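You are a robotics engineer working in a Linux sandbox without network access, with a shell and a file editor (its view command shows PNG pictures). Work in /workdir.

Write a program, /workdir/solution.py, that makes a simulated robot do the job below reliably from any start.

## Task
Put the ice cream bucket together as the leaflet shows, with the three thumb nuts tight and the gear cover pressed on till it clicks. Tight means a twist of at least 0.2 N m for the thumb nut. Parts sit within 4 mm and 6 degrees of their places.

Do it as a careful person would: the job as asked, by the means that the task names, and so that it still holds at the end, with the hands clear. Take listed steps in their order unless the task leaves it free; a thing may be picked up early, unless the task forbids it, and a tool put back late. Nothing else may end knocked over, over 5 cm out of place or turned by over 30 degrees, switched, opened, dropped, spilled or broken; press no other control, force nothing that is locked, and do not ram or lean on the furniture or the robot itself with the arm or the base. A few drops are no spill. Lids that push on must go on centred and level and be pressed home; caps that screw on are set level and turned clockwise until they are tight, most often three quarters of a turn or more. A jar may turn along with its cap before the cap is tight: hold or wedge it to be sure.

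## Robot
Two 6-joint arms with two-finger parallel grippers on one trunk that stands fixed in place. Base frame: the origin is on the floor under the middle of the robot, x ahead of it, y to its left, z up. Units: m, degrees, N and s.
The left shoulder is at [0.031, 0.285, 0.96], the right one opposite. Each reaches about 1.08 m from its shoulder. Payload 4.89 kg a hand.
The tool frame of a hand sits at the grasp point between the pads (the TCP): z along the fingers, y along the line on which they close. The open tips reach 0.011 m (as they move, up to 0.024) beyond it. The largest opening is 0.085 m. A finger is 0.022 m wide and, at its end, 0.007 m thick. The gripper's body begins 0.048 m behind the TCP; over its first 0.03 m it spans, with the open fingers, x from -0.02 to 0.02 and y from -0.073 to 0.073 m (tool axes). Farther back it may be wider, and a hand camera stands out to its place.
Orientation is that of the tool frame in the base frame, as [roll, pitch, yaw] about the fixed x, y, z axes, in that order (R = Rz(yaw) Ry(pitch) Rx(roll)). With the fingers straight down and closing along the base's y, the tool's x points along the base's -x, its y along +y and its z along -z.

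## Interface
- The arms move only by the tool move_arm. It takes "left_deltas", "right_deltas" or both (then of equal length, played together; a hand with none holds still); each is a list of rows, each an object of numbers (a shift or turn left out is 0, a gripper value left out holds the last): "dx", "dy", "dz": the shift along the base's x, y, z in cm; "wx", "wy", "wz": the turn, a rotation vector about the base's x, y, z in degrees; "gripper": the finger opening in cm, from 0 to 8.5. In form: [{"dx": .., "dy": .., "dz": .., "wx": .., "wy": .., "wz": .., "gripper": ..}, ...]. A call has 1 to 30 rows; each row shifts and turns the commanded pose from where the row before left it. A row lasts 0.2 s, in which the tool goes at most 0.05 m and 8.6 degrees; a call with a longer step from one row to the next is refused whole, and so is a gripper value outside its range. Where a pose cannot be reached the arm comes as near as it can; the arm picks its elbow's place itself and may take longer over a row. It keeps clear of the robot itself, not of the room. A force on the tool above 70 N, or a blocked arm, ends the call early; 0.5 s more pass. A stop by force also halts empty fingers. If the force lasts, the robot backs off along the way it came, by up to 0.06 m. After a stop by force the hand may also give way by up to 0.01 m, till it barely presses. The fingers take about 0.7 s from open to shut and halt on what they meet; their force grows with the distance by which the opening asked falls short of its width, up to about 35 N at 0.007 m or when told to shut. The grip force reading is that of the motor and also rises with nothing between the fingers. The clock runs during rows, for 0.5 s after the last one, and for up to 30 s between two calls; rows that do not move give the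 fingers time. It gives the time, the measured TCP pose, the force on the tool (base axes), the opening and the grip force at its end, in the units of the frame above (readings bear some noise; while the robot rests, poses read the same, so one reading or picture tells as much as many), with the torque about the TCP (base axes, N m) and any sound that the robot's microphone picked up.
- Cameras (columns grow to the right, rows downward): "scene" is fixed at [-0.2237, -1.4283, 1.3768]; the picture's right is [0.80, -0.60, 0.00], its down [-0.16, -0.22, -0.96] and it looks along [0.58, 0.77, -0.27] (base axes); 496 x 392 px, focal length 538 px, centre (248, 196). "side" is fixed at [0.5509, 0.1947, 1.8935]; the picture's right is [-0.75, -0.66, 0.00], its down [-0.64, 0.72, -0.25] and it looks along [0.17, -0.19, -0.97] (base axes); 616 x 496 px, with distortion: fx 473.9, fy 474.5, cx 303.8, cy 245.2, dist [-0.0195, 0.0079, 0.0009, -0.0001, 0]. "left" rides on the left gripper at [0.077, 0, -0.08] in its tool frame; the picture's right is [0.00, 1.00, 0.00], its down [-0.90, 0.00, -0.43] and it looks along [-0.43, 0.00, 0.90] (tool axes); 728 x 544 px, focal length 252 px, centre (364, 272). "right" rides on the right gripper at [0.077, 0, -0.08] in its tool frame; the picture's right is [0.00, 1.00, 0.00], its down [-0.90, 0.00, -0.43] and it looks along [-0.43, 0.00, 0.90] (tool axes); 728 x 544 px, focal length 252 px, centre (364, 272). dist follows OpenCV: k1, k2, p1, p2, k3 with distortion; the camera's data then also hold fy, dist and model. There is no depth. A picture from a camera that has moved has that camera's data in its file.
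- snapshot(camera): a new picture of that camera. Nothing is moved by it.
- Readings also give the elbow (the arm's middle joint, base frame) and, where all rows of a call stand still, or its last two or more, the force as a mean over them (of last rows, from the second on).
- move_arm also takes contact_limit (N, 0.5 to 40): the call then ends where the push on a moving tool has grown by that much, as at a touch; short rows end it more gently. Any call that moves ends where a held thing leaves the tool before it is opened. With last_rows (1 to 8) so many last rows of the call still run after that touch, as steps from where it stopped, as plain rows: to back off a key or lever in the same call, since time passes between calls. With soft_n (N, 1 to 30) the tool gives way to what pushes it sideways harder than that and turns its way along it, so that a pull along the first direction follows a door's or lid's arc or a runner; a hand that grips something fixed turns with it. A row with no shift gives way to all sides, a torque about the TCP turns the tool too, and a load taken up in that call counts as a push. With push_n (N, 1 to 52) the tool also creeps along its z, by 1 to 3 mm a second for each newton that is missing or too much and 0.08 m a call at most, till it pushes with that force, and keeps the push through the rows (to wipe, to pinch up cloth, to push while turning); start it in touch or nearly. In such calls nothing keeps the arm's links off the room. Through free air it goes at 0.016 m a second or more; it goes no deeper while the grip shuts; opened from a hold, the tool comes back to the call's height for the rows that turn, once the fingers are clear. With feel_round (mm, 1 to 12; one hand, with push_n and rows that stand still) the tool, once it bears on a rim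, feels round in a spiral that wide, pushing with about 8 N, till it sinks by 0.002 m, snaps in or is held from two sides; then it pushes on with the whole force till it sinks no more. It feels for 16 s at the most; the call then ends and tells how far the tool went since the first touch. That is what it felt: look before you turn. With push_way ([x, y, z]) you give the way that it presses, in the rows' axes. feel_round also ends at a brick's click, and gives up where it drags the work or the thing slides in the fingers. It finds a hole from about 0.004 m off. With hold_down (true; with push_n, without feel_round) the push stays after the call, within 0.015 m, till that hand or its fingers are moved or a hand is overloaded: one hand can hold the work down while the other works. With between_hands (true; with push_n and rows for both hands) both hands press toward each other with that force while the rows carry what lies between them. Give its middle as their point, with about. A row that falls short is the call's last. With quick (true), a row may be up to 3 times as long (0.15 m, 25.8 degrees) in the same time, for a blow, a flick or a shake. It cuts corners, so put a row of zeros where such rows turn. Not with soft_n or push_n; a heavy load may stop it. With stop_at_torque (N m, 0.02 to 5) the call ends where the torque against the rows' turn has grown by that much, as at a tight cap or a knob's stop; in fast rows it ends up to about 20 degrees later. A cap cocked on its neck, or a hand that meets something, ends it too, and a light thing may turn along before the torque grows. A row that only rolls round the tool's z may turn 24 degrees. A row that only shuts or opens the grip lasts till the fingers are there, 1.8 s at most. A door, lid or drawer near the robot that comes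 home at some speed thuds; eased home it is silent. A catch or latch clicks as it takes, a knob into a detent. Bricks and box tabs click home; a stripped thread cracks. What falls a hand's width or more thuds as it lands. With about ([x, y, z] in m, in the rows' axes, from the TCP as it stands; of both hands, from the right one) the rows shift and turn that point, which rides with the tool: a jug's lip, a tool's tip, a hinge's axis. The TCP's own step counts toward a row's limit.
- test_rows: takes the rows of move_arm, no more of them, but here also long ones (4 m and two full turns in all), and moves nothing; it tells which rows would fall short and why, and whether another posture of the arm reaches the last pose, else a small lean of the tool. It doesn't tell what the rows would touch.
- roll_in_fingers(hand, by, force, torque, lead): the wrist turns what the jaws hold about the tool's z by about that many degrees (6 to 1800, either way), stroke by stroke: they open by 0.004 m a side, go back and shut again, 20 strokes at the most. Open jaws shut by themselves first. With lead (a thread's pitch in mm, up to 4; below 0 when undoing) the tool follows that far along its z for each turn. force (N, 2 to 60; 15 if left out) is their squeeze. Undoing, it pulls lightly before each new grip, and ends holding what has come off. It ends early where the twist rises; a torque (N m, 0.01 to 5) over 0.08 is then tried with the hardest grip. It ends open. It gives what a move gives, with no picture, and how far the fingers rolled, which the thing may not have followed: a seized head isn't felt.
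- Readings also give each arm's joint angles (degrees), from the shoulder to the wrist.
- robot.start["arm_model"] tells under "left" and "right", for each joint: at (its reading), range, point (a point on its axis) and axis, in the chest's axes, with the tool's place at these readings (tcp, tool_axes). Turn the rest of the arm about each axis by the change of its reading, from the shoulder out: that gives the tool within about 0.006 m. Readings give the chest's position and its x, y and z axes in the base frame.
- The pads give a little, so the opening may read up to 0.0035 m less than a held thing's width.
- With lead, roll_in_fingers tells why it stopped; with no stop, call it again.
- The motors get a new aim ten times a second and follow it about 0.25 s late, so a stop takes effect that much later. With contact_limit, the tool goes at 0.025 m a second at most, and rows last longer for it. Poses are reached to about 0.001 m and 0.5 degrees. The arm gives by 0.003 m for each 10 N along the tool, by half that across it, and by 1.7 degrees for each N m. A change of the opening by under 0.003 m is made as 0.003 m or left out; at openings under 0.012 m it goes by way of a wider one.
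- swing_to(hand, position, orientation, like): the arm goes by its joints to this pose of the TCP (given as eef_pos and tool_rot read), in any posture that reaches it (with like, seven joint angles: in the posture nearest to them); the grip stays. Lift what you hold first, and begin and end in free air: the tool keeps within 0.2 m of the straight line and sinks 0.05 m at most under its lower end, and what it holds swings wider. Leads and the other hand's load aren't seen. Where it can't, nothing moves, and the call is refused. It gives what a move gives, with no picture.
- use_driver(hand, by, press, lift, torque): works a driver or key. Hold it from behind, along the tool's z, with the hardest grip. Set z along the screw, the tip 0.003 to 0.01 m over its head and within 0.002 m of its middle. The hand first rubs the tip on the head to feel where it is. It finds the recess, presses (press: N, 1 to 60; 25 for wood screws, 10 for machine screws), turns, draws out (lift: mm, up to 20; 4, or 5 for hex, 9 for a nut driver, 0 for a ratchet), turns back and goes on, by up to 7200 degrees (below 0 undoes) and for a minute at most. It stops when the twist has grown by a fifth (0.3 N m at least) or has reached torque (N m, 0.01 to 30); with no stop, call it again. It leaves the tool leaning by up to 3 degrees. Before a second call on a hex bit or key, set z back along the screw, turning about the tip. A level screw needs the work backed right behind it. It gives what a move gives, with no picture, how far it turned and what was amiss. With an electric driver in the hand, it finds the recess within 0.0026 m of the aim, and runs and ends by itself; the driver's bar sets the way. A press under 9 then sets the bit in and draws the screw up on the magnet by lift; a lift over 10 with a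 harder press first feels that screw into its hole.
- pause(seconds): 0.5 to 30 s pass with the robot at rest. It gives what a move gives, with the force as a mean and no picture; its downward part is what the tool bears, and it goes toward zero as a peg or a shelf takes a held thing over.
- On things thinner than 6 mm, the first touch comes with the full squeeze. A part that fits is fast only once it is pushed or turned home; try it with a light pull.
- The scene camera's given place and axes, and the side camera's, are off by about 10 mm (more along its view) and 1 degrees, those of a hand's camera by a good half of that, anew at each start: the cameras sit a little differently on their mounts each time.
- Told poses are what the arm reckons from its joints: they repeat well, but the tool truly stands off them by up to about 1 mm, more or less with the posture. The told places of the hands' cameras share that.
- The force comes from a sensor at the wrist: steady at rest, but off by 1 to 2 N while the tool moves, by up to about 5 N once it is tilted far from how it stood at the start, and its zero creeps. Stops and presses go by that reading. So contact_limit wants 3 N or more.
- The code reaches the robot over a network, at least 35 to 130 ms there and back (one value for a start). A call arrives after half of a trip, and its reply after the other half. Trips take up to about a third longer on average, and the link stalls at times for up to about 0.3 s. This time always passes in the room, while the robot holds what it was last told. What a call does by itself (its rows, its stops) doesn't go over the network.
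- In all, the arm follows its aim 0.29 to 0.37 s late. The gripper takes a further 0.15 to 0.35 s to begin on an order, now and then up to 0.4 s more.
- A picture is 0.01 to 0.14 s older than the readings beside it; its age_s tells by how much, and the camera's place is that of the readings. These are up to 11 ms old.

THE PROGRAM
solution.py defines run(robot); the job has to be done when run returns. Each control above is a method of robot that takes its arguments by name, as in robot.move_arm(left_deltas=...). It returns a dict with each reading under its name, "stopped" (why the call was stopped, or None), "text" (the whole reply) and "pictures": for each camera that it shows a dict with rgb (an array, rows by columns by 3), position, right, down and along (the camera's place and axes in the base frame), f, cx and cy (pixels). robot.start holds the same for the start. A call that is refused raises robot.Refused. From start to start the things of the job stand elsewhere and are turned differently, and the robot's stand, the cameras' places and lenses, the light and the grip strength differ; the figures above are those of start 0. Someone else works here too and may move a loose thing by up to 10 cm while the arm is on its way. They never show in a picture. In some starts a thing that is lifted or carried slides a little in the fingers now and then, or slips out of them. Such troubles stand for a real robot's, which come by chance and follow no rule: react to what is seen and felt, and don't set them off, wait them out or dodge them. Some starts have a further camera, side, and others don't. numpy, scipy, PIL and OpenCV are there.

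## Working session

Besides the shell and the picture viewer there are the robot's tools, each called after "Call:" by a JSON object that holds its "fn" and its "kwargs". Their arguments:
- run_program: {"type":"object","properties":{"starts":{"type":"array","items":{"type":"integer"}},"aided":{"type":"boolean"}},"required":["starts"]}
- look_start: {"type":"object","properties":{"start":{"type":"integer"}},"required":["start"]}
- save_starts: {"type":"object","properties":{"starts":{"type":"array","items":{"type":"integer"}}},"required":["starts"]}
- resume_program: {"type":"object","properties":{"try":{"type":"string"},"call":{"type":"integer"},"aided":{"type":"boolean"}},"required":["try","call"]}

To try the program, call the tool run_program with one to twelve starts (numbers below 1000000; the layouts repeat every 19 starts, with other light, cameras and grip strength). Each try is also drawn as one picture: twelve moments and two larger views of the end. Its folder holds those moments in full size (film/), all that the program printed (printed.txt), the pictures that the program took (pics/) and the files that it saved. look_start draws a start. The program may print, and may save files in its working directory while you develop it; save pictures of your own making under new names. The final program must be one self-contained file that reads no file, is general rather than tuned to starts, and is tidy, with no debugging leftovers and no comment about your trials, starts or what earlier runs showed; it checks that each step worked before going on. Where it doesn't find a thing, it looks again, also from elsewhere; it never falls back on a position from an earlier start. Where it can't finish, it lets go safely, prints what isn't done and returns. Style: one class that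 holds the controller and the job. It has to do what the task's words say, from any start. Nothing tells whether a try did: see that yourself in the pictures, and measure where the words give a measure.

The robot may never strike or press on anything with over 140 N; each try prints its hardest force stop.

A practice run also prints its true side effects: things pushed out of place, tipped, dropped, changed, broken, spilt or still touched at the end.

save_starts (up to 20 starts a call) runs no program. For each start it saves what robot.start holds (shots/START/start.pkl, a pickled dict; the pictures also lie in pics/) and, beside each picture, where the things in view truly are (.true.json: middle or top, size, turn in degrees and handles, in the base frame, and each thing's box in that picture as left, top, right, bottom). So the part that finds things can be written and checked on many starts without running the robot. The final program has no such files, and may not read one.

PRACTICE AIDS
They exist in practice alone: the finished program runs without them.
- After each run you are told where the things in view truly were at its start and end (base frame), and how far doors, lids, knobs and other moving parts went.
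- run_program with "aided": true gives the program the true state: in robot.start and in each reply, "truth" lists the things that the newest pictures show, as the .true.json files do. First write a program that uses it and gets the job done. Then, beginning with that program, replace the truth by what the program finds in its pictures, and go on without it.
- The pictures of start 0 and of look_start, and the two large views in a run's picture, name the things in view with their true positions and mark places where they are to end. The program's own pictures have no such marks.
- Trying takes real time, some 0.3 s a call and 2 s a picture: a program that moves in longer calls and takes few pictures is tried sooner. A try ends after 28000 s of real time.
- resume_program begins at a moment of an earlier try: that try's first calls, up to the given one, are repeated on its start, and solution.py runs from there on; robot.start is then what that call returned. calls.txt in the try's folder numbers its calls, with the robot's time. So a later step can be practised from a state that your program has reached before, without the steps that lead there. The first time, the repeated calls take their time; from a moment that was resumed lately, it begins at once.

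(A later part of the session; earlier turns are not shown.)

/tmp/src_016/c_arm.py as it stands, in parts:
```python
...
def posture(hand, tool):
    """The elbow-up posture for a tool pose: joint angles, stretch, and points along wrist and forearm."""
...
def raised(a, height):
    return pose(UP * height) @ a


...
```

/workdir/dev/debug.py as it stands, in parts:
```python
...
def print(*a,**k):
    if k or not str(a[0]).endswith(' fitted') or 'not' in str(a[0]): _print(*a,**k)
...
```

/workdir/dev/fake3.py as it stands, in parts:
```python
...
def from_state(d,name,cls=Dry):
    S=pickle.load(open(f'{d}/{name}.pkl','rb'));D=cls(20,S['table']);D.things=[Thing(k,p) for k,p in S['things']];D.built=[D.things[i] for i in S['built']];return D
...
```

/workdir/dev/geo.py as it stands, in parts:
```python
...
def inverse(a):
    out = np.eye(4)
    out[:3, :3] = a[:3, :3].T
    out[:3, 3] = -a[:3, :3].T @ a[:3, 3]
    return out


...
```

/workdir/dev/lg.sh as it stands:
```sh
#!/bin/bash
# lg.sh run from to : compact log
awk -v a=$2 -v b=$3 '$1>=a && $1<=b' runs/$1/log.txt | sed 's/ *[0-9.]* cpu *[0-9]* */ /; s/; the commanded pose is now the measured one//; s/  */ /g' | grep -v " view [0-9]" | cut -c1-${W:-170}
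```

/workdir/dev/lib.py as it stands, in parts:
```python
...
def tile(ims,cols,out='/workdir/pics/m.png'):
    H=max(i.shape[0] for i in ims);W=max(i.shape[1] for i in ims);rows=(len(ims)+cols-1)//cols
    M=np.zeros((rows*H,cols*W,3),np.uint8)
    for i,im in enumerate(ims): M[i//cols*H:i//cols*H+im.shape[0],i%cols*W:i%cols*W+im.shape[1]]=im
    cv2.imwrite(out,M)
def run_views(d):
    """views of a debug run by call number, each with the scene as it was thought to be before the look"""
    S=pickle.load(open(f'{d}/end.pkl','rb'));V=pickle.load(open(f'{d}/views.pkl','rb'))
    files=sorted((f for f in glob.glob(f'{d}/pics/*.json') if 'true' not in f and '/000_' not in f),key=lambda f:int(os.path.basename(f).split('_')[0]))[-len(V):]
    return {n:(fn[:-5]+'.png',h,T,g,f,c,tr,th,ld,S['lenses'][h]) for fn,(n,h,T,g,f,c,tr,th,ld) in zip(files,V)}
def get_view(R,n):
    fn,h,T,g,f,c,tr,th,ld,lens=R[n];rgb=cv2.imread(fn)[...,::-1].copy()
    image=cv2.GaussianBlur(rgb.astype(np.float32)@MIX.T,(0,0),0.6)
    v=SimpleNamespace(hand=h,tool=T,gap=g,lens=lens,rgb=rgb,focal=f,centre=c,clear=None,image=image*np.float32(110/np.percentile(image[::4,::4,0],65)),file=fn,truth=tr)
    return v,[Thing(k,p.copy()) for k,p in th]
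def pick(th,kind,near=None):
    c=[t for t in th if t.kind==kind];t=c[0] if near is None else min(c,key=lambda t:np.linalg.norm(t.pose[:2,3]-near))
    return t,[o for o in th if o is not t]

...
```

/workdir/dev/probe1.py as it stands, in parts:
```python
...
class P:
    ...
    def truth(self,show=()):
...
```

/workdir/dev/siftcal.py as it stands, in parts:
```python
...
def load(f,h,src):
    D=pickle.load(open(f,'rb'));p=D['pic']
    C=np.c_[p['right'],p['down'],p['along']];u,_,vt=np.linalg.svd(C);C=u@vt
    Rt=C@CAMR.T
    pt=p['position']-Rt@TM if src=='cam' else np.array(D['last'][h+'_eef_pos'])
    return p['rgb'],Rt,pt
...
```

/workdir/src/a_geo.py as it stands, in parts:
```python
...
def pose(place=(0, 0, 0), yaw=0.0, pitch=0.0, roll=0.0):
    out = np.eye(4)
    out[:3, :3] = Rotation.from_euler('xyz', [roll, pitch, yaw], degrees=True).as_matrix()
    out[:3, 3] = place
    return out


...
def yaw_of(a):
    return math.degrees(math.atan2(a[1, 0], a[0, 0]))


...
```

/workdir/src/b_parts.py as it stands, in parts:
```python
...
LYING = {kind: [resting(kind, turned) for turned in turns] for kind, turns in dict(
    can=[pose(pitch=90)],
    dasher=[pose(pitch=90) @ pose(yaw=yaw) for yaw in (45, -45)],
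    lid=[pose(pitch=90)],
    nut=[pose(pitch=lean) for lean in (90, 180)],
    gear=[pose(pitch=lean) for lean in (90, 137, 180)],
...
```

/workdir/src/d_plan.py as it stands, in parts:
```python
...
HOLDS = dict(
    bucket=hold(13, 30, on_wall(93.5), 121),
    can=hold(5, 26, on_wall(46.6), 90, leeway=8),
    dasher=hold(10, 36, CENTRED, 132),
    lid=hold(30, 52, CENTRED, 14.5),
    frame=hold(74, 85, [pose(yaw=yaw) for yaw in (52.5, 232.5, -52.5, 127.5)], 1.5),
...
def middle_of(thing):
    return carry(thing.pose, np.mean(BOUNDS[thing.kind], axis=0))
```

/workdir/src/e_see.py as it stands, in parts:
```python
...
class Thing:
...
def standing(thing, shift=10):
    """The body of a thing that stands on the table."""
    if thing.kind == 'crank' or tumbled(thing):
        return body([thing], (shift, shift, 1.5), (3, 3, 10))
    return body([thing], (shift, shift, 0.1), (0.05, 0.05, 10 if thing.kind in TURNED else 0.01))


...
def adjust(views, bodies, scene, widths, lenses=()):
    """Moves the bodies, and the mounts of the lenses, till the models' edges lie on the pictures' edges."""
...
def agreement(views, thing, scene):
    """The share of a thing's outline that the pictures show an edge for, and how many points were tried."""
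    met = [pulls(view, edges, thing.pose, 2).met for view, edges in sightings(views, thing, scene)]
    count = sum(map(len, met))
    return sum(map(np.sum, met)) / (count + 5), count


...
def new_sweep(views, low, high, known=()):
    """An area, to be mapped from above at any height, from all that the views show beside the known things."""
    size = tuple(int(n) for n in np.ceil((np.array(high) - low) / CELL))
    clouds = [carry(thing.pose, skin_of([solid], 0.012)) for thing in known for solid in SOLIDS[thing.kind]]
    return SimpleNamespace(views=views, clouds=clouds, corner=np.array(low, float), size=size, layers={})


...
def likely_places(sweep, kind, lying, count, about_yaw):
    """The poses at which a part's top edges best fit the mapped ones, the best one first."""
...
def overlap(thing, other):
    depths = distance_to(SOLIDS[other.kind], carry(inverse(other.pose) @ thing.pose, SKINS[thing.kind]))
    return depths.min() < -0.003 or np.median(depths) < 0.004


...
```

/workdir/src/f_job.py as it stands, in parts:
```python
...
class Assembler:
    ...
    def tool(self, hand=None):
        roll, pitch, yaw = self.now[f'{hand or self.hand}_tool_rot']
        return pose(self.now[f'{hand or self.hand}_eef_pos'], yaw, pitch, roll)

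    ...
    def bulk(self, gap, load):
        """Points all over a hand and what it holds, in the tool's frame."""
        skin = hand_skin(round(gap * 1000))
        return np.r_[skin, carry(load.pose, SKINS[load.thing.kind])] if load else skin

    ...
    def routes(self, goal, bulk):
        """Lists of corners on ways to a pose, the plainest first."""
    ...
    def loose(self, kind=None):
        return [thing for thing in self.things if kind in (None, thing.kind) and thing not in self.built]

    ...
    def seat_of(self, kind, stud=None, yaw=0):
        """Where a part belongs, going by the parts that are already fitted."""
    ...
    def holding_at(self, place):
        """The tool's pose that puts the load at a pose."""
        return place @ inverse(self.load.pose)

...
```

```bash
cd /workdir; cat src/c_arm.py; cat dev/fake3.py; cat dev/fake.py
```

```text
# ---------------------------------------------------------------- the arms and hands

HANDS = ('left', 'right')
DOWN = pose(pitch=180)
SHOULDER = np.array([0.06, 0.42, 0.96])
UPPER_ARM, FOREARM, SIDE_STEP, WRIST_LINK, HAND_LENGTH = 0.425, 0.392, 0.134, 0.1, 0.242
JOINT_RANGES = np.array([[-170, 170], [-95, 112], [2, 164], [-66, 273], [-170, 170], [-175, 175]])
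FULL_STRETCH = 0.812
WIDEST = 0.085
SETTLING_ROWS = 4


def cross(a, b):
    return np.array([a[1] * b[2] - a[2] * b[1], a[2] * b[0] - a[0] * b[2], a[0] * b[1] - a[1] * b[0]])


def mirror(hand):
    return np.array([1.0, 1.0 if hand == 'left' else -1.0, 1.0])


def posture(hand, tool):
    """The elbow-up posture for a tool pose: joint angles, stretch, and points along wrist and forearm."""
    flip = mirror(hand)
    x, z = tool[:3, 0] * flip, tool[:3, 2] * flip
    wrist = tool[:3, 3] * flip - HAND_LENGTH * z - SHOULDER
    heading = math.atan2(wrist[1], wrist[0]) + math.asin(min(1.0, SIDE_STEP / math.hypot(wrist[0], wrist[1])))
    ahead = np.array([math.cos(heading), math.sin(heading), 0])
    aside = cross(ahead, UP)
    link = unit(cross(aside, z))
    joint = wrist - WRIST_LINK * link
    stretch = math.hypot(joint @ ahead, joint[2])
    elbow = math.acos(min(1.0, (stretch ** 2 - UPPER_ARM ** 2 - FOREARM ** 2) / (2 * UPPER_ARM * FOREARM)))
    lift = math.atan2(joint @ ahead, joint[2]) - math.atan2(FOREARM * math.sin(elbow), UPPER_ARM + FOREARM * math.cos(elbow))
    angles = np.degrees([-heading, lift, elbow, lift + elbow + math.atan2(link[2], link @ ahead),
                         math.acos(min(1.0, max(-1.0, z @ aside))), math.atan2(x @ cross(z, link), -x @ link)])
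    knee, end = UPPER_ARM * (ahead * math.sin(lift) + UP * math.cos(lift)), joint - SIDE_STEP * aside
    balls = [wrist, wrist + 0.05 * z, (wrist + joint) / 2, joint, (joint + end) / 2]
    balls += [end + share * (knee - end) for share in (0, 0.15, 0.3, 0.45, 0.6)]
    within = (angles > JOINT_RANGES[:, 0] + 3).all() and (angles < JOINT_RANGES[:, 1] - 3).all()
    return SimpleNamespace(angles=angles, stretch=stretch, balls=(np.array(balls) + SHOULDER) * flip,
                           reached=within and stretch <= FULL_STRETCH and 25 < angles[4] < 155)


def drawn_in(hand, tool):
    """The pose, drawn toward the shoulder as far as is needed to reach it."""
    for _ in range(6):
        beyond = posture(hand, tool).stretch - FULL_STRETCH
        if beyond <= 0:
            break
        tool = pose(unit((SHOULDER * mirror(hand) - tool[:3, 3]) * (1, 1, 0)) * (beyond + 0.002)) @ tool
    return tool


def raised(a, height):
    return pose(UP * height) @ a


def glide(a, b, pace=0.045, long_way=False):
    """Poses from a (left out) to b, a row apart, that turn about the vertical as far as they can."""
    change = b[:3, :3] @ a[:3, :3].T
    yaw = math.degrees(math.atan2(change[1, 0] - change[0, 1], change[0, 0] + change[1, 1]))
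    yaw -= math.copysign(360, yaw) * long_way
    step = difference(b, a)
    step[3:] = Rotation.from_matrix(turn(UP, -yaw) @ change).as_rotvec()
    count = max(1, math.ceil(np.linalg.norm(step[:3]) / pace), math.ceil(math.hypot(yaw, math.degrees(np.linalg.norm(step[3:]))) / 7.5))
    return [nudged(nudged(a, share * step), np.r_[0, 0, 0, 0, 0, math.radians(share * yaw)])
            for share in np.arange(1, count + 1) / count]


def tip_reach(gap):
    """How far the finger tips stand beyond the TCP at this opening."""
    return 0.024 - 0.0571 * (1 - math.sqrt(1 - (gap / 0.1142 - 0.103) ** 2))


def finger_solids(gap):
    """Pads, fingers, links and palm of a gripper, in its tool frame."""
    y, tip = gap * 500, tip_reach(gap) * 1000
    solids = []
    for yaw in (0, 180):
        solids += [box((-11, 11), (y, y + 7), (tip - 37.5, tip), yaw),
                   box((-8, 8), (y + 7, y + 13), (tip - 42, tip - 8), yaw),
                   box((-14, 14), (0.8 * y, y + 19), (-60, tip - 37), yaw),
                   box((-14, 14), (y + 17, y + 33), (-60, tip - 43), yaw),
                   box((-14, 14), (y, min(y + 48, 74)), (-70, tip - 57), yaw)]
    return solids + [box((-20, 20), (-68, 68), (-120, -48))]


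@lru_cache(maxsize=None)
def hand_skin(gap_mm):
    """Points all over a hand with its camera."""
    bulk = [rod((0, 0, -190), 110, 42), box((58, 112), (-25, 25), (-125, -70)), box((-55, 58), (-18, 18), (-125, -80)),
            box((30, 90), (-10, 10), (-150, -100))]
    return np.r_[skin_of(finger_solids(gap_mm / 1000), 0.009), skin_of(bulk, 0.015)]
# dry run from a saved state: fake3.py run_dir stateN
import sys;ARGS=sys.argv[1:];sys.argv=['x'];exec(open('/workdir/dev/fake.py').read())
def from_state(d,name,cls=Dry):
    S=pickle.load(open(f'{d}/{name}.pkl','rb'));D=cls(20,S['table']);D.things=[Thing(k,p) for k,p in S['things']];D.built=[D.things[i] for i in S['built']];return D
if __name__=='__main__' and ARGS:
    _p=print;D=from_state(*ARGS[:2]);t0=time.time();print=lambda *a:D.log.append('['+' '.join(map(str,a))+']')
    try:
        for kind,stud in STEPS[len(D.built)-1:]: D.install(kind,stud)
    except Exception as e: D.log.append(repr(e))
    _p(f'{time.time()-t0:.0f}s',' '.join(D.log))
# planner-only dry run: a kinematic stand-in for the robot, true poses as the scene
import os,sys
exec(open('/workdir/dev/lib.py').read());exec(compile(open('/workdir/src/f_job.py').read(),'/workdir/src/f_job.py','exec'))
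import re
def layout(s):
    th=true_things(s)
    if not any(t.kind=='rest' for t in th):
        c=[t for t in th if t.kind=='crank']
        if c and c[0].raw['tilt']<5: th.append(Thing('rest',c[0].pose@pose((0.0713,0,-0.0942))))
    raw={t['name']:t for f in glob.glob(f'/workdir/shots/{s%19}/pics/*.true.json') for t in json.load(open(f))['things']}
    return th,raw
class Dry(Assembler):
    def __init__(self,s,table):
        self.things,raw=layout(s);self.table=table;self.built=[t for t in self.things if t.kind=='bucket'];self.hand='right';self.load=None;self.sounds=[]
        self.T={'left':pose((0.45,0.5,1.08))@DOWN,'right':pose((0.6,-0.3,1.08))@DOWN};self.G={'left':0.085,'right':0.085};self.rows=0;self.log=[]
    def tool(self,hand=None): return self.T[hand or self.hand]
    def gap(self): return self.G[self.hand]
    def take_stock(self): pass
    def follow(self,path,gap=None,**o):
        if gap is not None: self.G[self.hand]=gap
        self.rows+=len(path)+4
        for p in path:
            if not posture(self.hand,p).reached: self.log.append('UNREACH');break
        self.T[self.hand]=path[-1]
        if self.load: self.relocate(self.load.thing,self.tool()@self.load.pose)
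        return True
    def take(self,plan):
        self.w=plan.how.width;self.log.append(f'{plan.thing.kind}:{plan.hand[0]}{180-lean_of(plan.thing.pose@plan.grip):.0f}/{plan.cost:.0f}');Assembler.take(self,plan)
    def grip(self,gap): self.G[self.hand]=gap or self.w
    def call(self,c,**a):
        if a.get('push_n',0)>20: self.sounds.append('snap')
        return 'torque'
    def view(self): return None
    def look(self,t=None): pass
    def check(self,*a): pass
    def find_again(self,t): list(islice(self.views_round(middle_of(t),0.11),2))
    def find_slot(self,c):
        self.use(min(HANDS, key=lambda hand: posture(hand, raised(c.pose, 0.2) @ DOWN).stretch));self.log.append('(%d views)'%len(list(self.views_round(c.pose[:3,3],0.19))));return True
    def confirm(self,t,stud,proud=0):
        assert len(list(islice(self.views_round(t.pose[:3,3],0.1),2)))==2;t.pose=t.pose.copy();t.pose[2,3]=self.seat_of(t.kind,stud)[2,3]
    def set_down(self,p): self.log.append('>(%.2f %.2f)'%tuple(p[:2,3]));Assembler.set_down(self,p)
    def pull_bucket(self,sh): Assembler.pull_bucket(self,sh);self.log.append('pull(%.2f %.2f)->(%.2f %.2f)'%(*sh[:2],*self.built[0].pose[:2,3]))
def table_for(s):
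    th,raw=layout(s);corner=np.array(WORK_AREA[0]);size=(340,640)
    def fill(P): return cv2.fillConvexPoly(np.zeros(size[::-1],np.uint8),cv2.convexHull(np.round((P[:,:2]-corner)/CELL).astype(np.int32)),1)
    return raw
if __name__=='__main__' and sys.argv[0].endswith('fake.py'):
    if not os.path.exists('/tmp/tables.pkl'):
        p,V,L=pickle.load(open('/tmp/ba2.pkl','rb'));del V
        pickle.dump({s:map_table(new_sweep(survey_views(s,L[s]),*WORK_AREA),true_things(s)) for s in STARTS},open('/tmp/tables.pkl','wb'))
    TB=pickle.load(open('/tmp/tables.pkl','rb'));_p=print
    for s in map(int,sys.argv[1:]):
        D=Dry(s,TB[s]);t0=time.time();print=lambda *a:D.log.append('['+' '.join(map(str,a))+']') if 'fitted'not in str(a[0])[-7:] else None
        D.work();_p(s,f'{time.time()-t0:.0f}s rows {D.rows}',' '.join(D.log),flush=True)
```

```bash
cd /workdir; cat > /tmp/n.py <<'E'
import sys;sys.argv=['x'];exec(open('/workdir/dev/fake3.py').read().split("if __name__=='__main__' and ARGS")[0])
d='/workdir/runs/018_start52'
D=from_state(d,'state10');R=run_views(d);r=R[min(n for n in R if n>=374)]
D.things=[Thing(k,p.copy()) for k,p in r[7]];S=pickle.load(open(d+'/state10.pkl','rb'));D.built=[D.things[i] for i in S['built']]
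cover=D.loose('cover')[0];D.T['right']=r[2];D.G['right']=0.018;D.load=SimpleNamespace(thing=cover,how=HOLDS['cover'],pose=inverse(r[2])@cover.pose)
goal=D.holding_at(raised(D.seat_of('cover'),0.065))
print(posture('right',D.tool()).angles,posture('right',goal).angles,posture('right',goal).reached,posture('right',goal).stretch,yaw_of(goal),yaw_of(D.tool()))
for c in list(D.routes(goal,D.bulk(0.018,D.load)))[:1]:
    for x in c: print(x[:3,3],posture('right',x).angles,posture('right',x).reached)
for n in (369,371): print(n,posture('right',R[n][2]).angles, yaw_of([p for k,p in R[n][7] if k=='cover'][0]))
print(yaw_of(cover.pose), yaw_of(D.seat_of('cover')))
E
python /tmp/n.py; W=190 dev/lg.sh 018_start52 372 375
```

```text
[ -8.59  38.19  80.58 118.91  89.93 168.97] [  19.37   43.03   45.09   88.27   89.98 -166.28] True 0.754660081478869 5.651439501707689 2.438425006934443
[ 0.78 -0.39  0.86] [ -8.59  38.19  80.58 118.91  89.93 168.97] True
[ 0.78 -0.39  0.86] [ -8.59  38.19  80.58 118.91  89.93 168.97] True
[ 0.78 -0.39  1.04] [ -8.59  30.66  65.62  96.41  89.93 168.97] True
[ 0.75 -0.03  1.04] [  19.37   43.03   45.09   88.27   89.98 -166.28] True
[ 0.75 -0.03  1.04] [  19.37   43.03   45.09   88.27   89.98 -166.28] True
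[ 0.75 -0.03  1.04] [  19.37   43.03   45.09   88.27   89.98 -166.28] True
369 [ -8.44  38.16  80.76 119.46  90.32 169.11] 2.3840791784374042
371 [ -8.6   41.72  82.7  124.59  89.92 168.96] 2.3840791790262914
2.384078947312229 5.597108897044474
 372 move_arm r 1 [ 780.1 -391.7 814. ] gap 18.0 F [0.2 0.4 0.6] 
 372 > lift 0.05
 373 move_arm r 9 [ 780.3 -391.8 864.1] gap 18.0 F [ 0.4 -0.1 -0.3] 
 374 LOAD 0.84/124 moved [ 0.7 -0.3 0.1] [ 0.2 -0.2 0.3] cover err [-1. -0.7 -0.6] dyaw 1.1 lean 0.2/0
 374 > insert None 0.0
 374 !! Mishap there is no clear way for the arm
 374 > free_hand
 375 move_arm r 30 {'contact_limit': 4} [ 779.7 -392. 813.8] gap 18.0 F [0.7 0.6 1.4] stopped in row 15 (right hand): the force on the tool changed by as much as was asked; the commanded pos
 375 > let_go
```

```bash
cd /workdir; W=190 dev/lg.sh 018_start67 76 135 | cut -c1-190; sed -n 260,430p src/e_see.py
```

```text
 76 move_arm r 8 [611.5 10.8 928.6] gap 27.2 F [ 0. 0.4 -0.4] 
 76 > find_again bucket
 77 > search_round bucket 0.17
 78 move_arm r 8 [684.5 -46.3 952.3] gap 84.8 F [-0.5 0. 0.1] 
 80 move_arm r 15 [660. -16.1 952.2] gap 84.8 F [ 0. -0.2 -0.4] 
 81 > search_near bucket 0.17
 81 > fit can None
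 81 > take can right tilt 0 cost 38
 82 move_arm r 15 [ 920.7 -335.4 963.1] gap 25.9 F [-0.6 -0.1 0.2] 
 83 CHECK 0.76/294 True moved [-0.5 -0.1 -0. ] can err [-0.5 0.8 0.2] lean 0.0/0
 84 move_arm r 8 [ 919.7 -335.6 904.1] gap 25.9 F [-0.4 0.2 0.1] 
 85 CHECK 0.74/276 True moved [-0.2 -0.1 -0. ] can err [-0.7 0.6 0.1] lean 0.0/0
 86 move_arm r 15 {'contact_limit': 6} [ 919.5 -335.6 853.7] gap 25.9 F [0.3 0.1 0.3] 
 87 CHECK 0.68/253 True moved [0.1 0.2 0. ] can err [-0.7 0.8 0.1] lean 0.0/0
 88 move_arm r 1 [ 919.4 -335.6 853.7] gap 3.8 F [0.1 0.1 0.5] 
 88 > lift 0.05
 89 move_arm r 9 [ 919.6 -335.4 903.6] gap 0.0 F [-0.6 0.2 0.4] stopped in row 6 (right hand): the held thing left the tool
 89 !! Mishap the can slipped out of the fingers
 89 > free_hand
 89 > let_go
 90 move_arm r 1 [ 919.7 -335.4 903.4] gap 22.1 F [-0.5 -0.1 -0.3] 
 91 move_arm r 8 [ 919.7 -335.3 948.3] gap 22.1 F [-0.2 0.2 -0.4] 
 91 > find_again can
 92 > search_round can 0.17
 93 move_arm r 7 [ 914.6 -278.8 950.7] gap 85.1 F [ 0. 0.5 -0.4] 
 95 move_arm r 15 [ 918.7 -317.9 950.7] gap 85.1 F [-0.4 0.6 -0.6] 
 96 > search_near can 0.17
 96 > fit can None
 96 > take can right tilt 0 cost 38
 97 move_arm r 15 [ 918.7 -334.6 963.8] gap 25.6 F [-0.2 0.3 -0.4] 
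 98 CHECK 0.73/292 True moved [-0. 0.1 -0. ] can err [-0.5 1.1 0.3] lean 0.0/0
 99 move_arm r 7 [ 918.4 -335.3 903.9] gap 25.6 F [0.2 0.4 0.2] 
 100 CHECK 0.72/277 True moved [-0.2 0.5 -0. ] can err [-0.6 1.5 0.2] lean 0.0/0
 101 move_arm r 15 {'contact_limit': 6} [ 918.3 -335.3 853. ] gap 25.6 F [-0.6 0.2 0.1] 
 102 CHECK 0.73/251 True moved [ 0.1 -0.4 -0.1] can err [-0.6 1.1 0.1] lean 0.0/0
 103 move_arm r 1 [ 918.2 -335.3 852.9] gap 3.8 F [-1. 0.2 0.2] 
 103 > lift 0.05
 104 move_arm r 9 [ 918.2 -335.5 902.9] gap 3.8 F [ 0. 0.4 -2.2] 
 105 LOAD 0.91/203 moved [-0.2 -0.9 0.6] [ 0.2 -0.2 -0. ] can err [ 0.1 1. -0.1] lean 0.2/0
 105 > insert None 15.0
 106 move_arm r 18 [ 845. -245.6 1053. ] gap 0.0 F [-0.2 -0.5 -0.2] stopped in row 8 (right hand): the held thing left the tool heard: thud
 106 !! Mishap the can slipped out of the fingers
 106 > free_hand
 106 > let_go
 107 move_arm r 1 [ 844.9 -245.4 1053.1] gap 22.1 F [-0.3 -0.1 0. ] 
 108 move_arm r 8 [ 844.6 -245.4 1097.6] gap 22.1 F [-0.2 0.5 -0.3] 
 108 > find_again can
 109 > search_round can 0.17
 110 move_arm r 8 [ 834.6 -190.5 951.5] gap 84.8 F [0. 0.1 0.2] 
 112 move_arm r 14 [ 843.4 -228.1 950.3] gap 84.8 F [-0.1 0.8 0. ] 
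 113 > search_near can 0.17
 114 move_arm r 15 [ 879.8 -233.7 950.5] gap 84.8 F [-0.5 0.4 -0.5] 
 115 > search_near can 0.17
 116 move_arm r 30 [ 868.1 -172.3 951.4] gap 85.1 F [-0.1 0. -0.4] 
 117 move_arm r 4 [ 868.2 -172.2 951.4] gap 84.8 F [-0.1 0.1 -0.4] 
 118 > search_near can 0.17
 118 > park
 119 move_arm r 18 [ 449.8 -499.5 1079.7] gap 84.8 F [-0.3 0.5 -0.1] 
 120 move_arm l 10 [ 599.6 349.7 1119.8] gap 85.1 F [0.2 0.6 0.2] 
 122 move_arm l 11 [ 840.3 420. 1080.3] gap 85.1 F [-0.2 0.9 -0.2] 
 124 move_arm l 12 [ 840.1 120.1 1080.5] gap 85.1 F [-0.2 0.7 -0.4] 
 126 move_arm l 8 [ 719.8 19.9 1049.4] gap 85.1 F [0.1 0. 0.2] 
 128 move_arm l 18 [ 760.9 179.9 1030.2] gap 85.1 F [ 0.1 0.3 -0.2] 
 130 move_arm l 27 [ 760.9 400.9 1030.1] gap 85.1 F [-0.5 -0.4 0.1] 
 132 move_arm l 13 [ 799. 249.1 1050.5] gap 85.1 F [1. 0.3 0. ] 
 133 > park
 134 move_arm l 24 [ 450.8 499.2 1079.9] gap 85.1 F [ 0. -0.3 0. ] 
 135 move_arm r 10 [ 600.1 -349.8 1120.3] gap 84.8 F [-0.3 -0.4 -0.5] 
def slot_of(views, cover, scene):
    """The yaw, in the cover's own frame, at which its wall looks unlike the band above; None if the views show no slot."""
    normals = np.array([turn(UP, yaw)[:, 0] for yaw in range(360)])
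    points = 0.035 * normals + np.array([0.038, 0.036, 0.029, 0.026, 0.023, 0.02])[:, None, None] * UP
    unlike, weight = np.zeros((2, 360))
    for view in views:
        eye = camera_of(view)[:3, 3]
        rays = carry(inverse(cover.pose), eye) - points[-1]
        uv = pixels(view, carry(inverse(camera_of(view)) @ cover.pose, points)).astype(np.float32)
        facing = (unit(rays * (1, 1, 0)) * normals).sum(1)
        shown = np.maximum(facing - 0.25, 0) * read_at(clear_of_hand(view), uv).min(0) / np.linalg.norm(rays, axis=1) ** 2
        for other in (other for other in scene if other is not cover):
            origin = carry(inverse(other.pose), eye)
            shown *= first_hit(SOLIDS[other.kind], origin, carry(inverse(other.pose) @ cover.pose, points[2]) - origin)[0] > 1
        logs = np.log(cv2.remap(view.rgb, uv[..., 0], uv[..., 1], cv2.INTER_LINEAR) + 12.0)
        unlike += shown * np.clip(np.linalg.norm(logs[2:] - logs[:2].mean(0), axis=2) / 0.3 - 0.4, 0, 1).mean(0)
        weight += shown
    offsets = np.arange(-26, 27)
    around = (np.arange(360)[:, None] + offsets) % 360
    profile, known = (unlike / (weight + 1e-9))[around], (weight[around] > 2).all(1)
    flanks = np.maximum(profile[:, :7].mean(1), profile[:, -7:].mean(1))
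    contrast = known * (profile[:, 10:-10].mean(1) - flanks)
    best = contrast.argmax()
    if contrast[best] < 0.5:
        return None
    gap = np.clip(2 * (profile[best] - flanks[best]) / contrast[best] - 0.3, 0, 1)
    return wrap(best + gap @ offsets / gap.sum())


# ---------------------------------------------------------------- finding things on the table

CELL = 0.0025
LAYER = 0.004
TURNED = dict(bucket=360, frame=360, dasher=180, rest=360, crank=360)
LOOKALIKE_YAWS = dict(bucket=(105, -105, 150, -150), rest=(180,))


def new_sweep(views, low, high, known=()):
    """An area, to be mapped from above at any height, from all that the views show beside the known things."""
    size = tuple(int(n) for n in np.ceil((np.array(high) - low) / CELL))
    clouds = [carry(thing.pose, skin_of([solid], 0.012)) for thing in known for solid in SOLIDS[thing.kind]]
    return SimpleNamespace(views=views, clouds=clouds, corner=np.array(low, float), size=size, layers={})


def from_above(sweep, view, image, height, spread=1.6):
    """The image as a map of a level plane (rows along y), and how well the view shows each cell."""
    camera = inverse(camera_of(view))
    lens = np.array([[view.focal, 0, view.centre[0]], [0, view.focal, view.centre[1]], [0, 0, 1]])
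    matrix = lens @ np.c_[camera[:3, :2] * CELL, carry(camera, (*sweep.corner, height))]
    unhidden = blotted(clear_of_hand(view), view, [points[points[:, 2] > height] for points in sweep.clouds], camera)
    mapped, clear = (cv2.warpPerspective(source, matrix, sweep.size, flags=cv2.INTER_LINEAR | cv2.WARP_INVERSE_MAP)
                     for source in (image, unhidden))
    eye = camera_of(view)[:3, 3]
    x, y = (np.arange(count, dtype=np.float32) for count in sweep.size)
    ahead = np.float32(matrix[2, 0]) * x + (np.float32(matrix[2, 1]) * y + np.float32(matrix[2, 2]))[:, None] > 0.02
    far = (x * CELL + np.float32(sweep.corner[0] - eye[0])) ** 2 + (y[:, None] * CELL + np.float32(sweep.corner[1] - eye[1])) ** 2
    steep = np.clip(1.4 - far / np.float32(spread * (eye[2] - height) ** 2 + 1e-6), 0, 1)
    return mapped, steep * (cv2.erode(clear, np.ones((3, 3), np.uint8)) & ahead)


def layer_of(sweep, level):
    """The edges that the views agree on at one height over the table."""
    if level not in sweep.layers:
        total, weight = np.zeros((*sweep.size[::-1], 2), np.float32), np.float32(0.4)
        for view in sweep.views:
            mapped, shown = from_above(sweep, view, view.image, TABLE + level * LAYER)
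            total += edge_tensor(mapped) * shown[..., None]
            weight = weight + shown
        sweep.layers[level] = cv2.split(cv2.GaussianBlur(total / weight[..., None], (0, 0), 0.6))
    return sweep.layers[level]


def top_edges(kind, lying):
    """Rows of (point, tangent) of the edges that a part shows from above."""
    eye = carry(inverse(lying), 3 * UP)
    spacing = max(0.002, np.linalg.norm(np.subtract(*BOUNDS[kind])[:2]) / 35)
    edges = np.concatenate([edges_of(solid, spacing, where) for solid in SOLIDS[kind] for where in (None, eye)])
    outer = edges[:, 0] + 0.0004 * edges[:, 2]
    edges = edges[(distance_to(SOLIDS[kind], outer) > 0.00012) & (first_hit(SOLIDS[kind], eye, outer - eye)[0] > 1)]
    edges = edges @ lying[:3, :3].T + np.outer((1, 0, 0), lying[:3, 3])
    edges = edges[(abs(edges[:, 1, 2]) < 0.7) & (edges[:, 2, 2] > -0.3)]
    return edges[::1 + len(edges) // 150, :2]


def likely_places(sweep, kind, lying, count, about_yaw):
    """The poses at which a part's top edges best fit the mapped ones, the best one first."""
    edges = top_edges(kind, lying)
    reach = np.hypot(*edges[:, 0, :2].T).max()
    span = 360 if 5 < lean_of(lying) < 175 else TURNED.get(kind, 1)
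    yaws = np.arange(0, span, min(15, math.degrees(0.0055 / reach)))
    yaws = [yaw for yaw in yaws if about_yaw is None or abs(wrap(yaw - about_yaw)) < 45]
    layers = [layer_of(sweep, round(z / LAYER)) for z in edges[:, 0, 2]]
    (wide, high), rim = sweep.size, int(reach / CELL) + 2
    best, best_yaw = np.zeros((high, wide), np.float32), np.zeros((high, wide))
    for yaw in yaws:
        score = np.zeros((high + 2 * rim, wide + 2 * rim), np.float32)
        points, tangents = edges.transpose(1, 0, 2) @ turn(UP, yaw).T
        doubled = 2 * np.arctan2(tangents[:, 1], tangents[:, 0]) + np.pi
        for (x, y), angle, (a, b) in zip(rim - np.round(points[:, :2] / CELL).astype(int), doubled, layers):
            score[y:y + high, x:x + wide] += cv2.addWeighted(a, math.cos(angle), b, math.sin(angle), 0)
        score = score[rim:-rim, rim:-rim] / len(edges)
        best_yaw[score > best] = yaw
        best = np.maximum(best, score)
    places = []
    for _ in range(count):
        y, x = np.unravel_index(best.argmax(), best.shape)
        places.append(pose((*(sweep.corner + CELL * np.array([x, y])), TABLE), best_yaw[y, x]) @ lying)
        cv2.circle(best, (int(x), int(y)), 6, 0, -1)
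    return places


def overlap(thing, other):
    depths = distance_to(SOLIDS[other.kind], carry(inverse(other.pose) @ thing.pose, SKINS[thing.kind]))
    return depths.min() < -0.003 or np.median(depths) < 0.004


def search(sweep, kind, scene, count=1, least=0.45, about_yaw=None, any_way_up=False):
    """Up to so many things of a kind that the sweep's pictures show apart from the scene's things."""
    rated = []
    for lying in [UPRIGHT[kind]] + [CRANK_ON_REST] * (kind == 'crank') + LYING.get(kind, []) * any_way_up:
        tried = [Thing(kind, place) for place in likely_places(sweep, kind, lying, count + 10, about_yaw)]
        if about_yaw is None:
            tried[1:1] = [Thing(kind, tried[0].pose @ pose(yaw=yaw)) for yaw in LOOKALIKE_YAWS.get(kind, ())]
        for thing in islice((thing for thing in tried if not any(overlap(thing, other) for other in scene)), count + 4):
            adjust(sweep.views, [standing(thing)], scene, (8, 6, 4, 3, 2, 2) if kind == 'can' or tumbled(thing) else (4, 3, 2, 2))
            share = agreement(sweep.views, thing, scene)[0]
            lugs = [Thing('lug', thing.pose @ pose(yaw=stud)) for stud in STUDS if kind == 'bucket']
            if share > least * (0.9 if kind in ('crank', 'rest') else 1):
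                rated.append((share + sum(agreement(sweep.views, lug, scene)[0] for lug in lugs), thing))
    found = []
    for _, thing in sorted(rated, key=lambda r: -r[0]):
        if not any(overlap(thing, other) for other in found):
            found.append(thing)
    return found[:count]


def footprints(area, clouds):
    """A map that has 1 within the hull of each cloud of points, seen from above."""
    covered = np.zeros(area.size[::-1], np.uint8)
    for points in clouds:
        if len(points):
            cv2.fillConvexPoly(covered, cv2.convexHull(np.round((points[:, :2] - area.corner) / CELL).astype(np.int32)), 1)
    return covered


def distances_from(covered):
    return CELL * cv2.distanceTransform(1 - covered, cv2.DIST_L2, 5)


def on_map(area, values, points):
    return read_at(values, (np.asarray(points)[..., :2] - area.corner) / CELL)


def map_table(sweep, scene):
    """Maps of the distance to the table's edge, and to whatever else than the scene's things stands on it."""
    feet = footprints(sweep, [skin_now(thing) for thing in scene])
    between = footprints(sweep, [np.array([thing.pose[:3, 3] for thing in scene])]) > cv2.dilate(feet, np.ones((25, 25)))
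    bare, shown = np.zeros((2, *feet.shape))
    for hand in HANDS:
        maps = [from_above(sweep, view, cv2.blur(np.log(view.rgb + np.float32(8)), (3, 3)), TABLE, 6)
                for view in sweep.views if view.hand == hand]
        maps = [(logs[..., ::2] - logs[..., 1:2], weight > 0) for logs, weight in maps]
        hues = np.concatenate([hue[seen & between] for hue, seen in maps])
        usual = max(hues[::len(hues) // 100], key=lambda hue: (abs(hues[::20] - hue).max(1) < 0.05).sum())
        bare += sum(seen & (np.linalg.norm(hue - usual, axis=2) < 0.12) for hue, seen in maps)
        shown += sum(seen for _, seen in maps)
    mostly = cv2.morphologyEx((bare > 0.5 * shown).astype(np.uint8), cv2.MORPH_OPEN, np.ones((5, 5)))
    border = max(cv2.findContours(mostly, cv2.RETR_EXTERNAL, cv2.CHAIN_APPROX_SIMPLE)[0], key=cv2.contourArea)
    top = footprints(sweep, [cv2.boxPoints(cv2.minAreaRect(border)) * CELL + sweep.corner])
    clutter = cv2.morphologyEx(top & (bare == 0) & (feet == 0), cv2.MORPH_OPEN, np.ones((13, 13)))
    return SimpleNamespace(corner=sweep.corner, size=sweep.size, inside=distances_from(1 - top), apart=distances_from(clutter))
```

View /workdir/runs/018_start67/film.png

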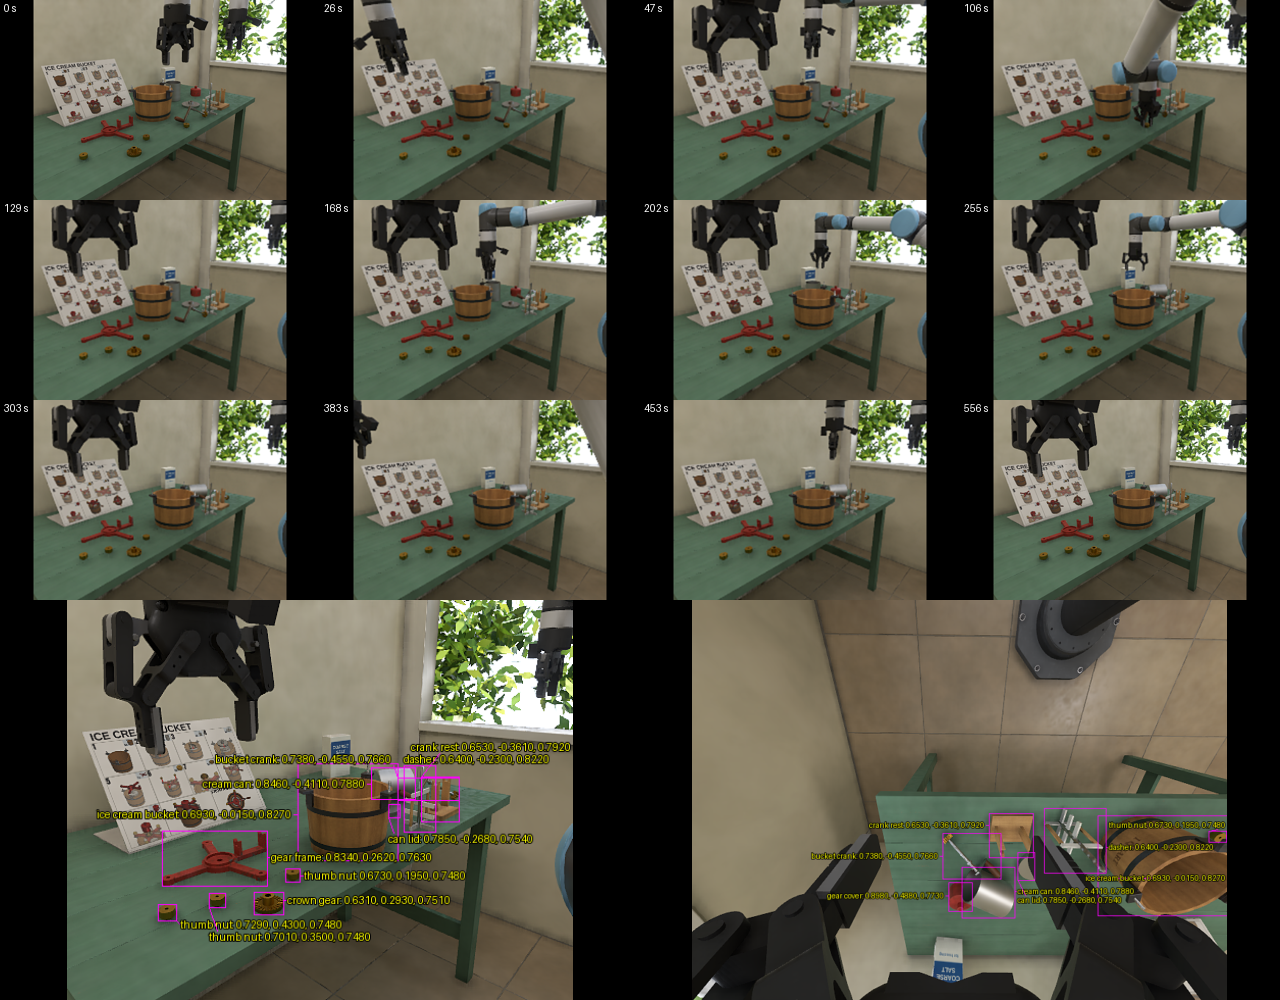

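```bash
cd /workdir; cat dev/t9.py; cat > /tmp/c.py <<'E'
exec(open('/workdir/dev/lib.py').read())
d='/workdir/runs/018_start67';R=run_views(d);print(sorted(R)[40:])
ns=[n for n in R if 135<=n<=152]
V=[get_view(R,n) for n in ns];th=V[0][1];can,others=pick(th,'can');V=[v for v,_ in V]
print([t for t in V[-1].truth if t['name']=='cream can'] if isinstance(V[-1].truth,list) else V[-1].truth.keys())
sw=new_sweep(V,(0.6,-0.65),(1.1,-0.15),others)
for p in likely_places(sw,'can',LYING['can'][0],8,None):
    t=Thing('can',p);m0=middle_of(t);ov=[o.kind for o in others if overlap(t,o)];adjust(V,[standing(t)],others,(8,6,4,3,2,2));print(m0,p[:2,2],ov,'->',middle_of(t),t.pose[:3,2],agreement(V,t,others))
tile([v.rgb[...,::-1] for v in V[:4]],2)
E
python /tmp/c.py
```

```text
# replay search_near on recorded views: t9.py run kind first last [reach]
import sys;ARGS=sys.argv[1:];sys.argv=['x'];exec(open('/workdir/dev/fake.py').read())
def replay(d,kind,a,b,reach=0.17,near=None):
    R=run_views(d);ns=[n for n in R if a<=n<=b];V=[get_view(R,n)[0] for n in ns];th=get_view(R,ns[-1])[1];S=pickle.load(open(f'{d}/end.pkl','rb'))
    c=[t for t in th if t.kind==kind];t=c[-1] if near is None else min(c,key=lambda t:np.linalg.norm(t.pose[:2,3]-near))
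    others=[o for o in th if o is not t];m=middle_of(t)[:2];sp=reach+np.ptp(SKINS[kind][:,:2])/2;t0=time.time()
    tr=[x for v in V for x in ((v.truth.get('things') if isinstance(v.truth,dict) else v.truth) or []) if NAMES.get(x['name'])==kind and x['centre'][2]<0.85]
    print(d,ns,'truth',{(tuple(x['centre']),x['tilt']) for x in tr})
    for f in search(new_sweep(V,m-sp,m+sp,others),kind,others,3,least=0.3,any_way_up=True): print('   ',middle_of(f)*1000,round(lean_of(f.pose)),'%.2f/%d'%agreement(V,f,others),'%.0fs'%(time.time()-t0))
if __name__=='__main__' and ARGS: replay(ARGS[0],ARGS[1],*map(int,ARGS[2:4]),*map(float,ARGS[4:5]))
[102, 105, 109, 111, 113, 115, 118, 121, 123, 125, 127, 129, 131, 133, 136, 138, 140, 142, 144, 146, 148, 150, 152, 154, 156, 158, 160, 162, 164, 166, 169, 171, 173, 175, 177, 179, 181, 184, 186, 188, 190, 192, 194, 196, 199, 201, 203, 205, 207, 209, 211, 214, 216, 218, 220, 222, 224, 226, 228, 230, 232, 234, 237, 239, 241, 243, 245, 247]
[{'name': 'cream can', 'centre': [0.846, -0.411, 0.788], 'size': [0.097, 0.097, 0.115], 'yaw': 147.0, 'tilt': 90, 'foot_top_z': [0.723, 0.853]}]
[ 0.84 -0.41  0.79] [-0.55 -0.84] ['crank'] -> [ 0.85 -0.41  0.79] [-0.54 -0.84 -0.  ] (np.float64(0.72713529856387), 1318)
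[ 0.86 -0.42  0.79] [0.62 0.78] ['cover'] -> [ 0.86 -0.42  0.79] [ 0.59  0.81 -0.01] (np.float64(0.16964285714285715), 1227)
[ 0.83 -0.4   0.79] [-0.61 -0.79] [] -> [ 0.83 -0.4   0.79] [-0.61 -0.79 -0.01] (np.float64(0.22880116959064328), 1363)
[ 0.82 -0.39  0.79] [-0.67 -0.75] [] -> [ 0.82 -0.39  0.79] [-0.68 -0.74 -0.02] (np.float64(0.15626930203829525), 1614)
[ 0.78 -0.51  0.79] [-0.55 -0.84] [] -> [ 0.78 -0.51  0.79] [-0.54 -0.84  0.01] (np.float64(0.2698019801980198), 1207)
[ 0.76 -0.49  0.79] [-0.61 -0.79] [] -> [ 0.76 -0.49  0.79] [-0.6 -0.8 -0. ] (np.float64(0.14970563498738435), 1184)
[ 0.84 -0.43  0.79] [0.68 0.74] ['cover'] -> [ 0.84 -0.43  0.79] [ 0.69  0.73 -0.02] (np.float64(0.12263489838822705), 1422)
[ 0.9  -0.31  0.79] [0.56 0.83] [] -> [ 0.91 -0.31  0.79] [0.54 0.84 0.02] (np.float64(0.16780238500851788), 1169)
```

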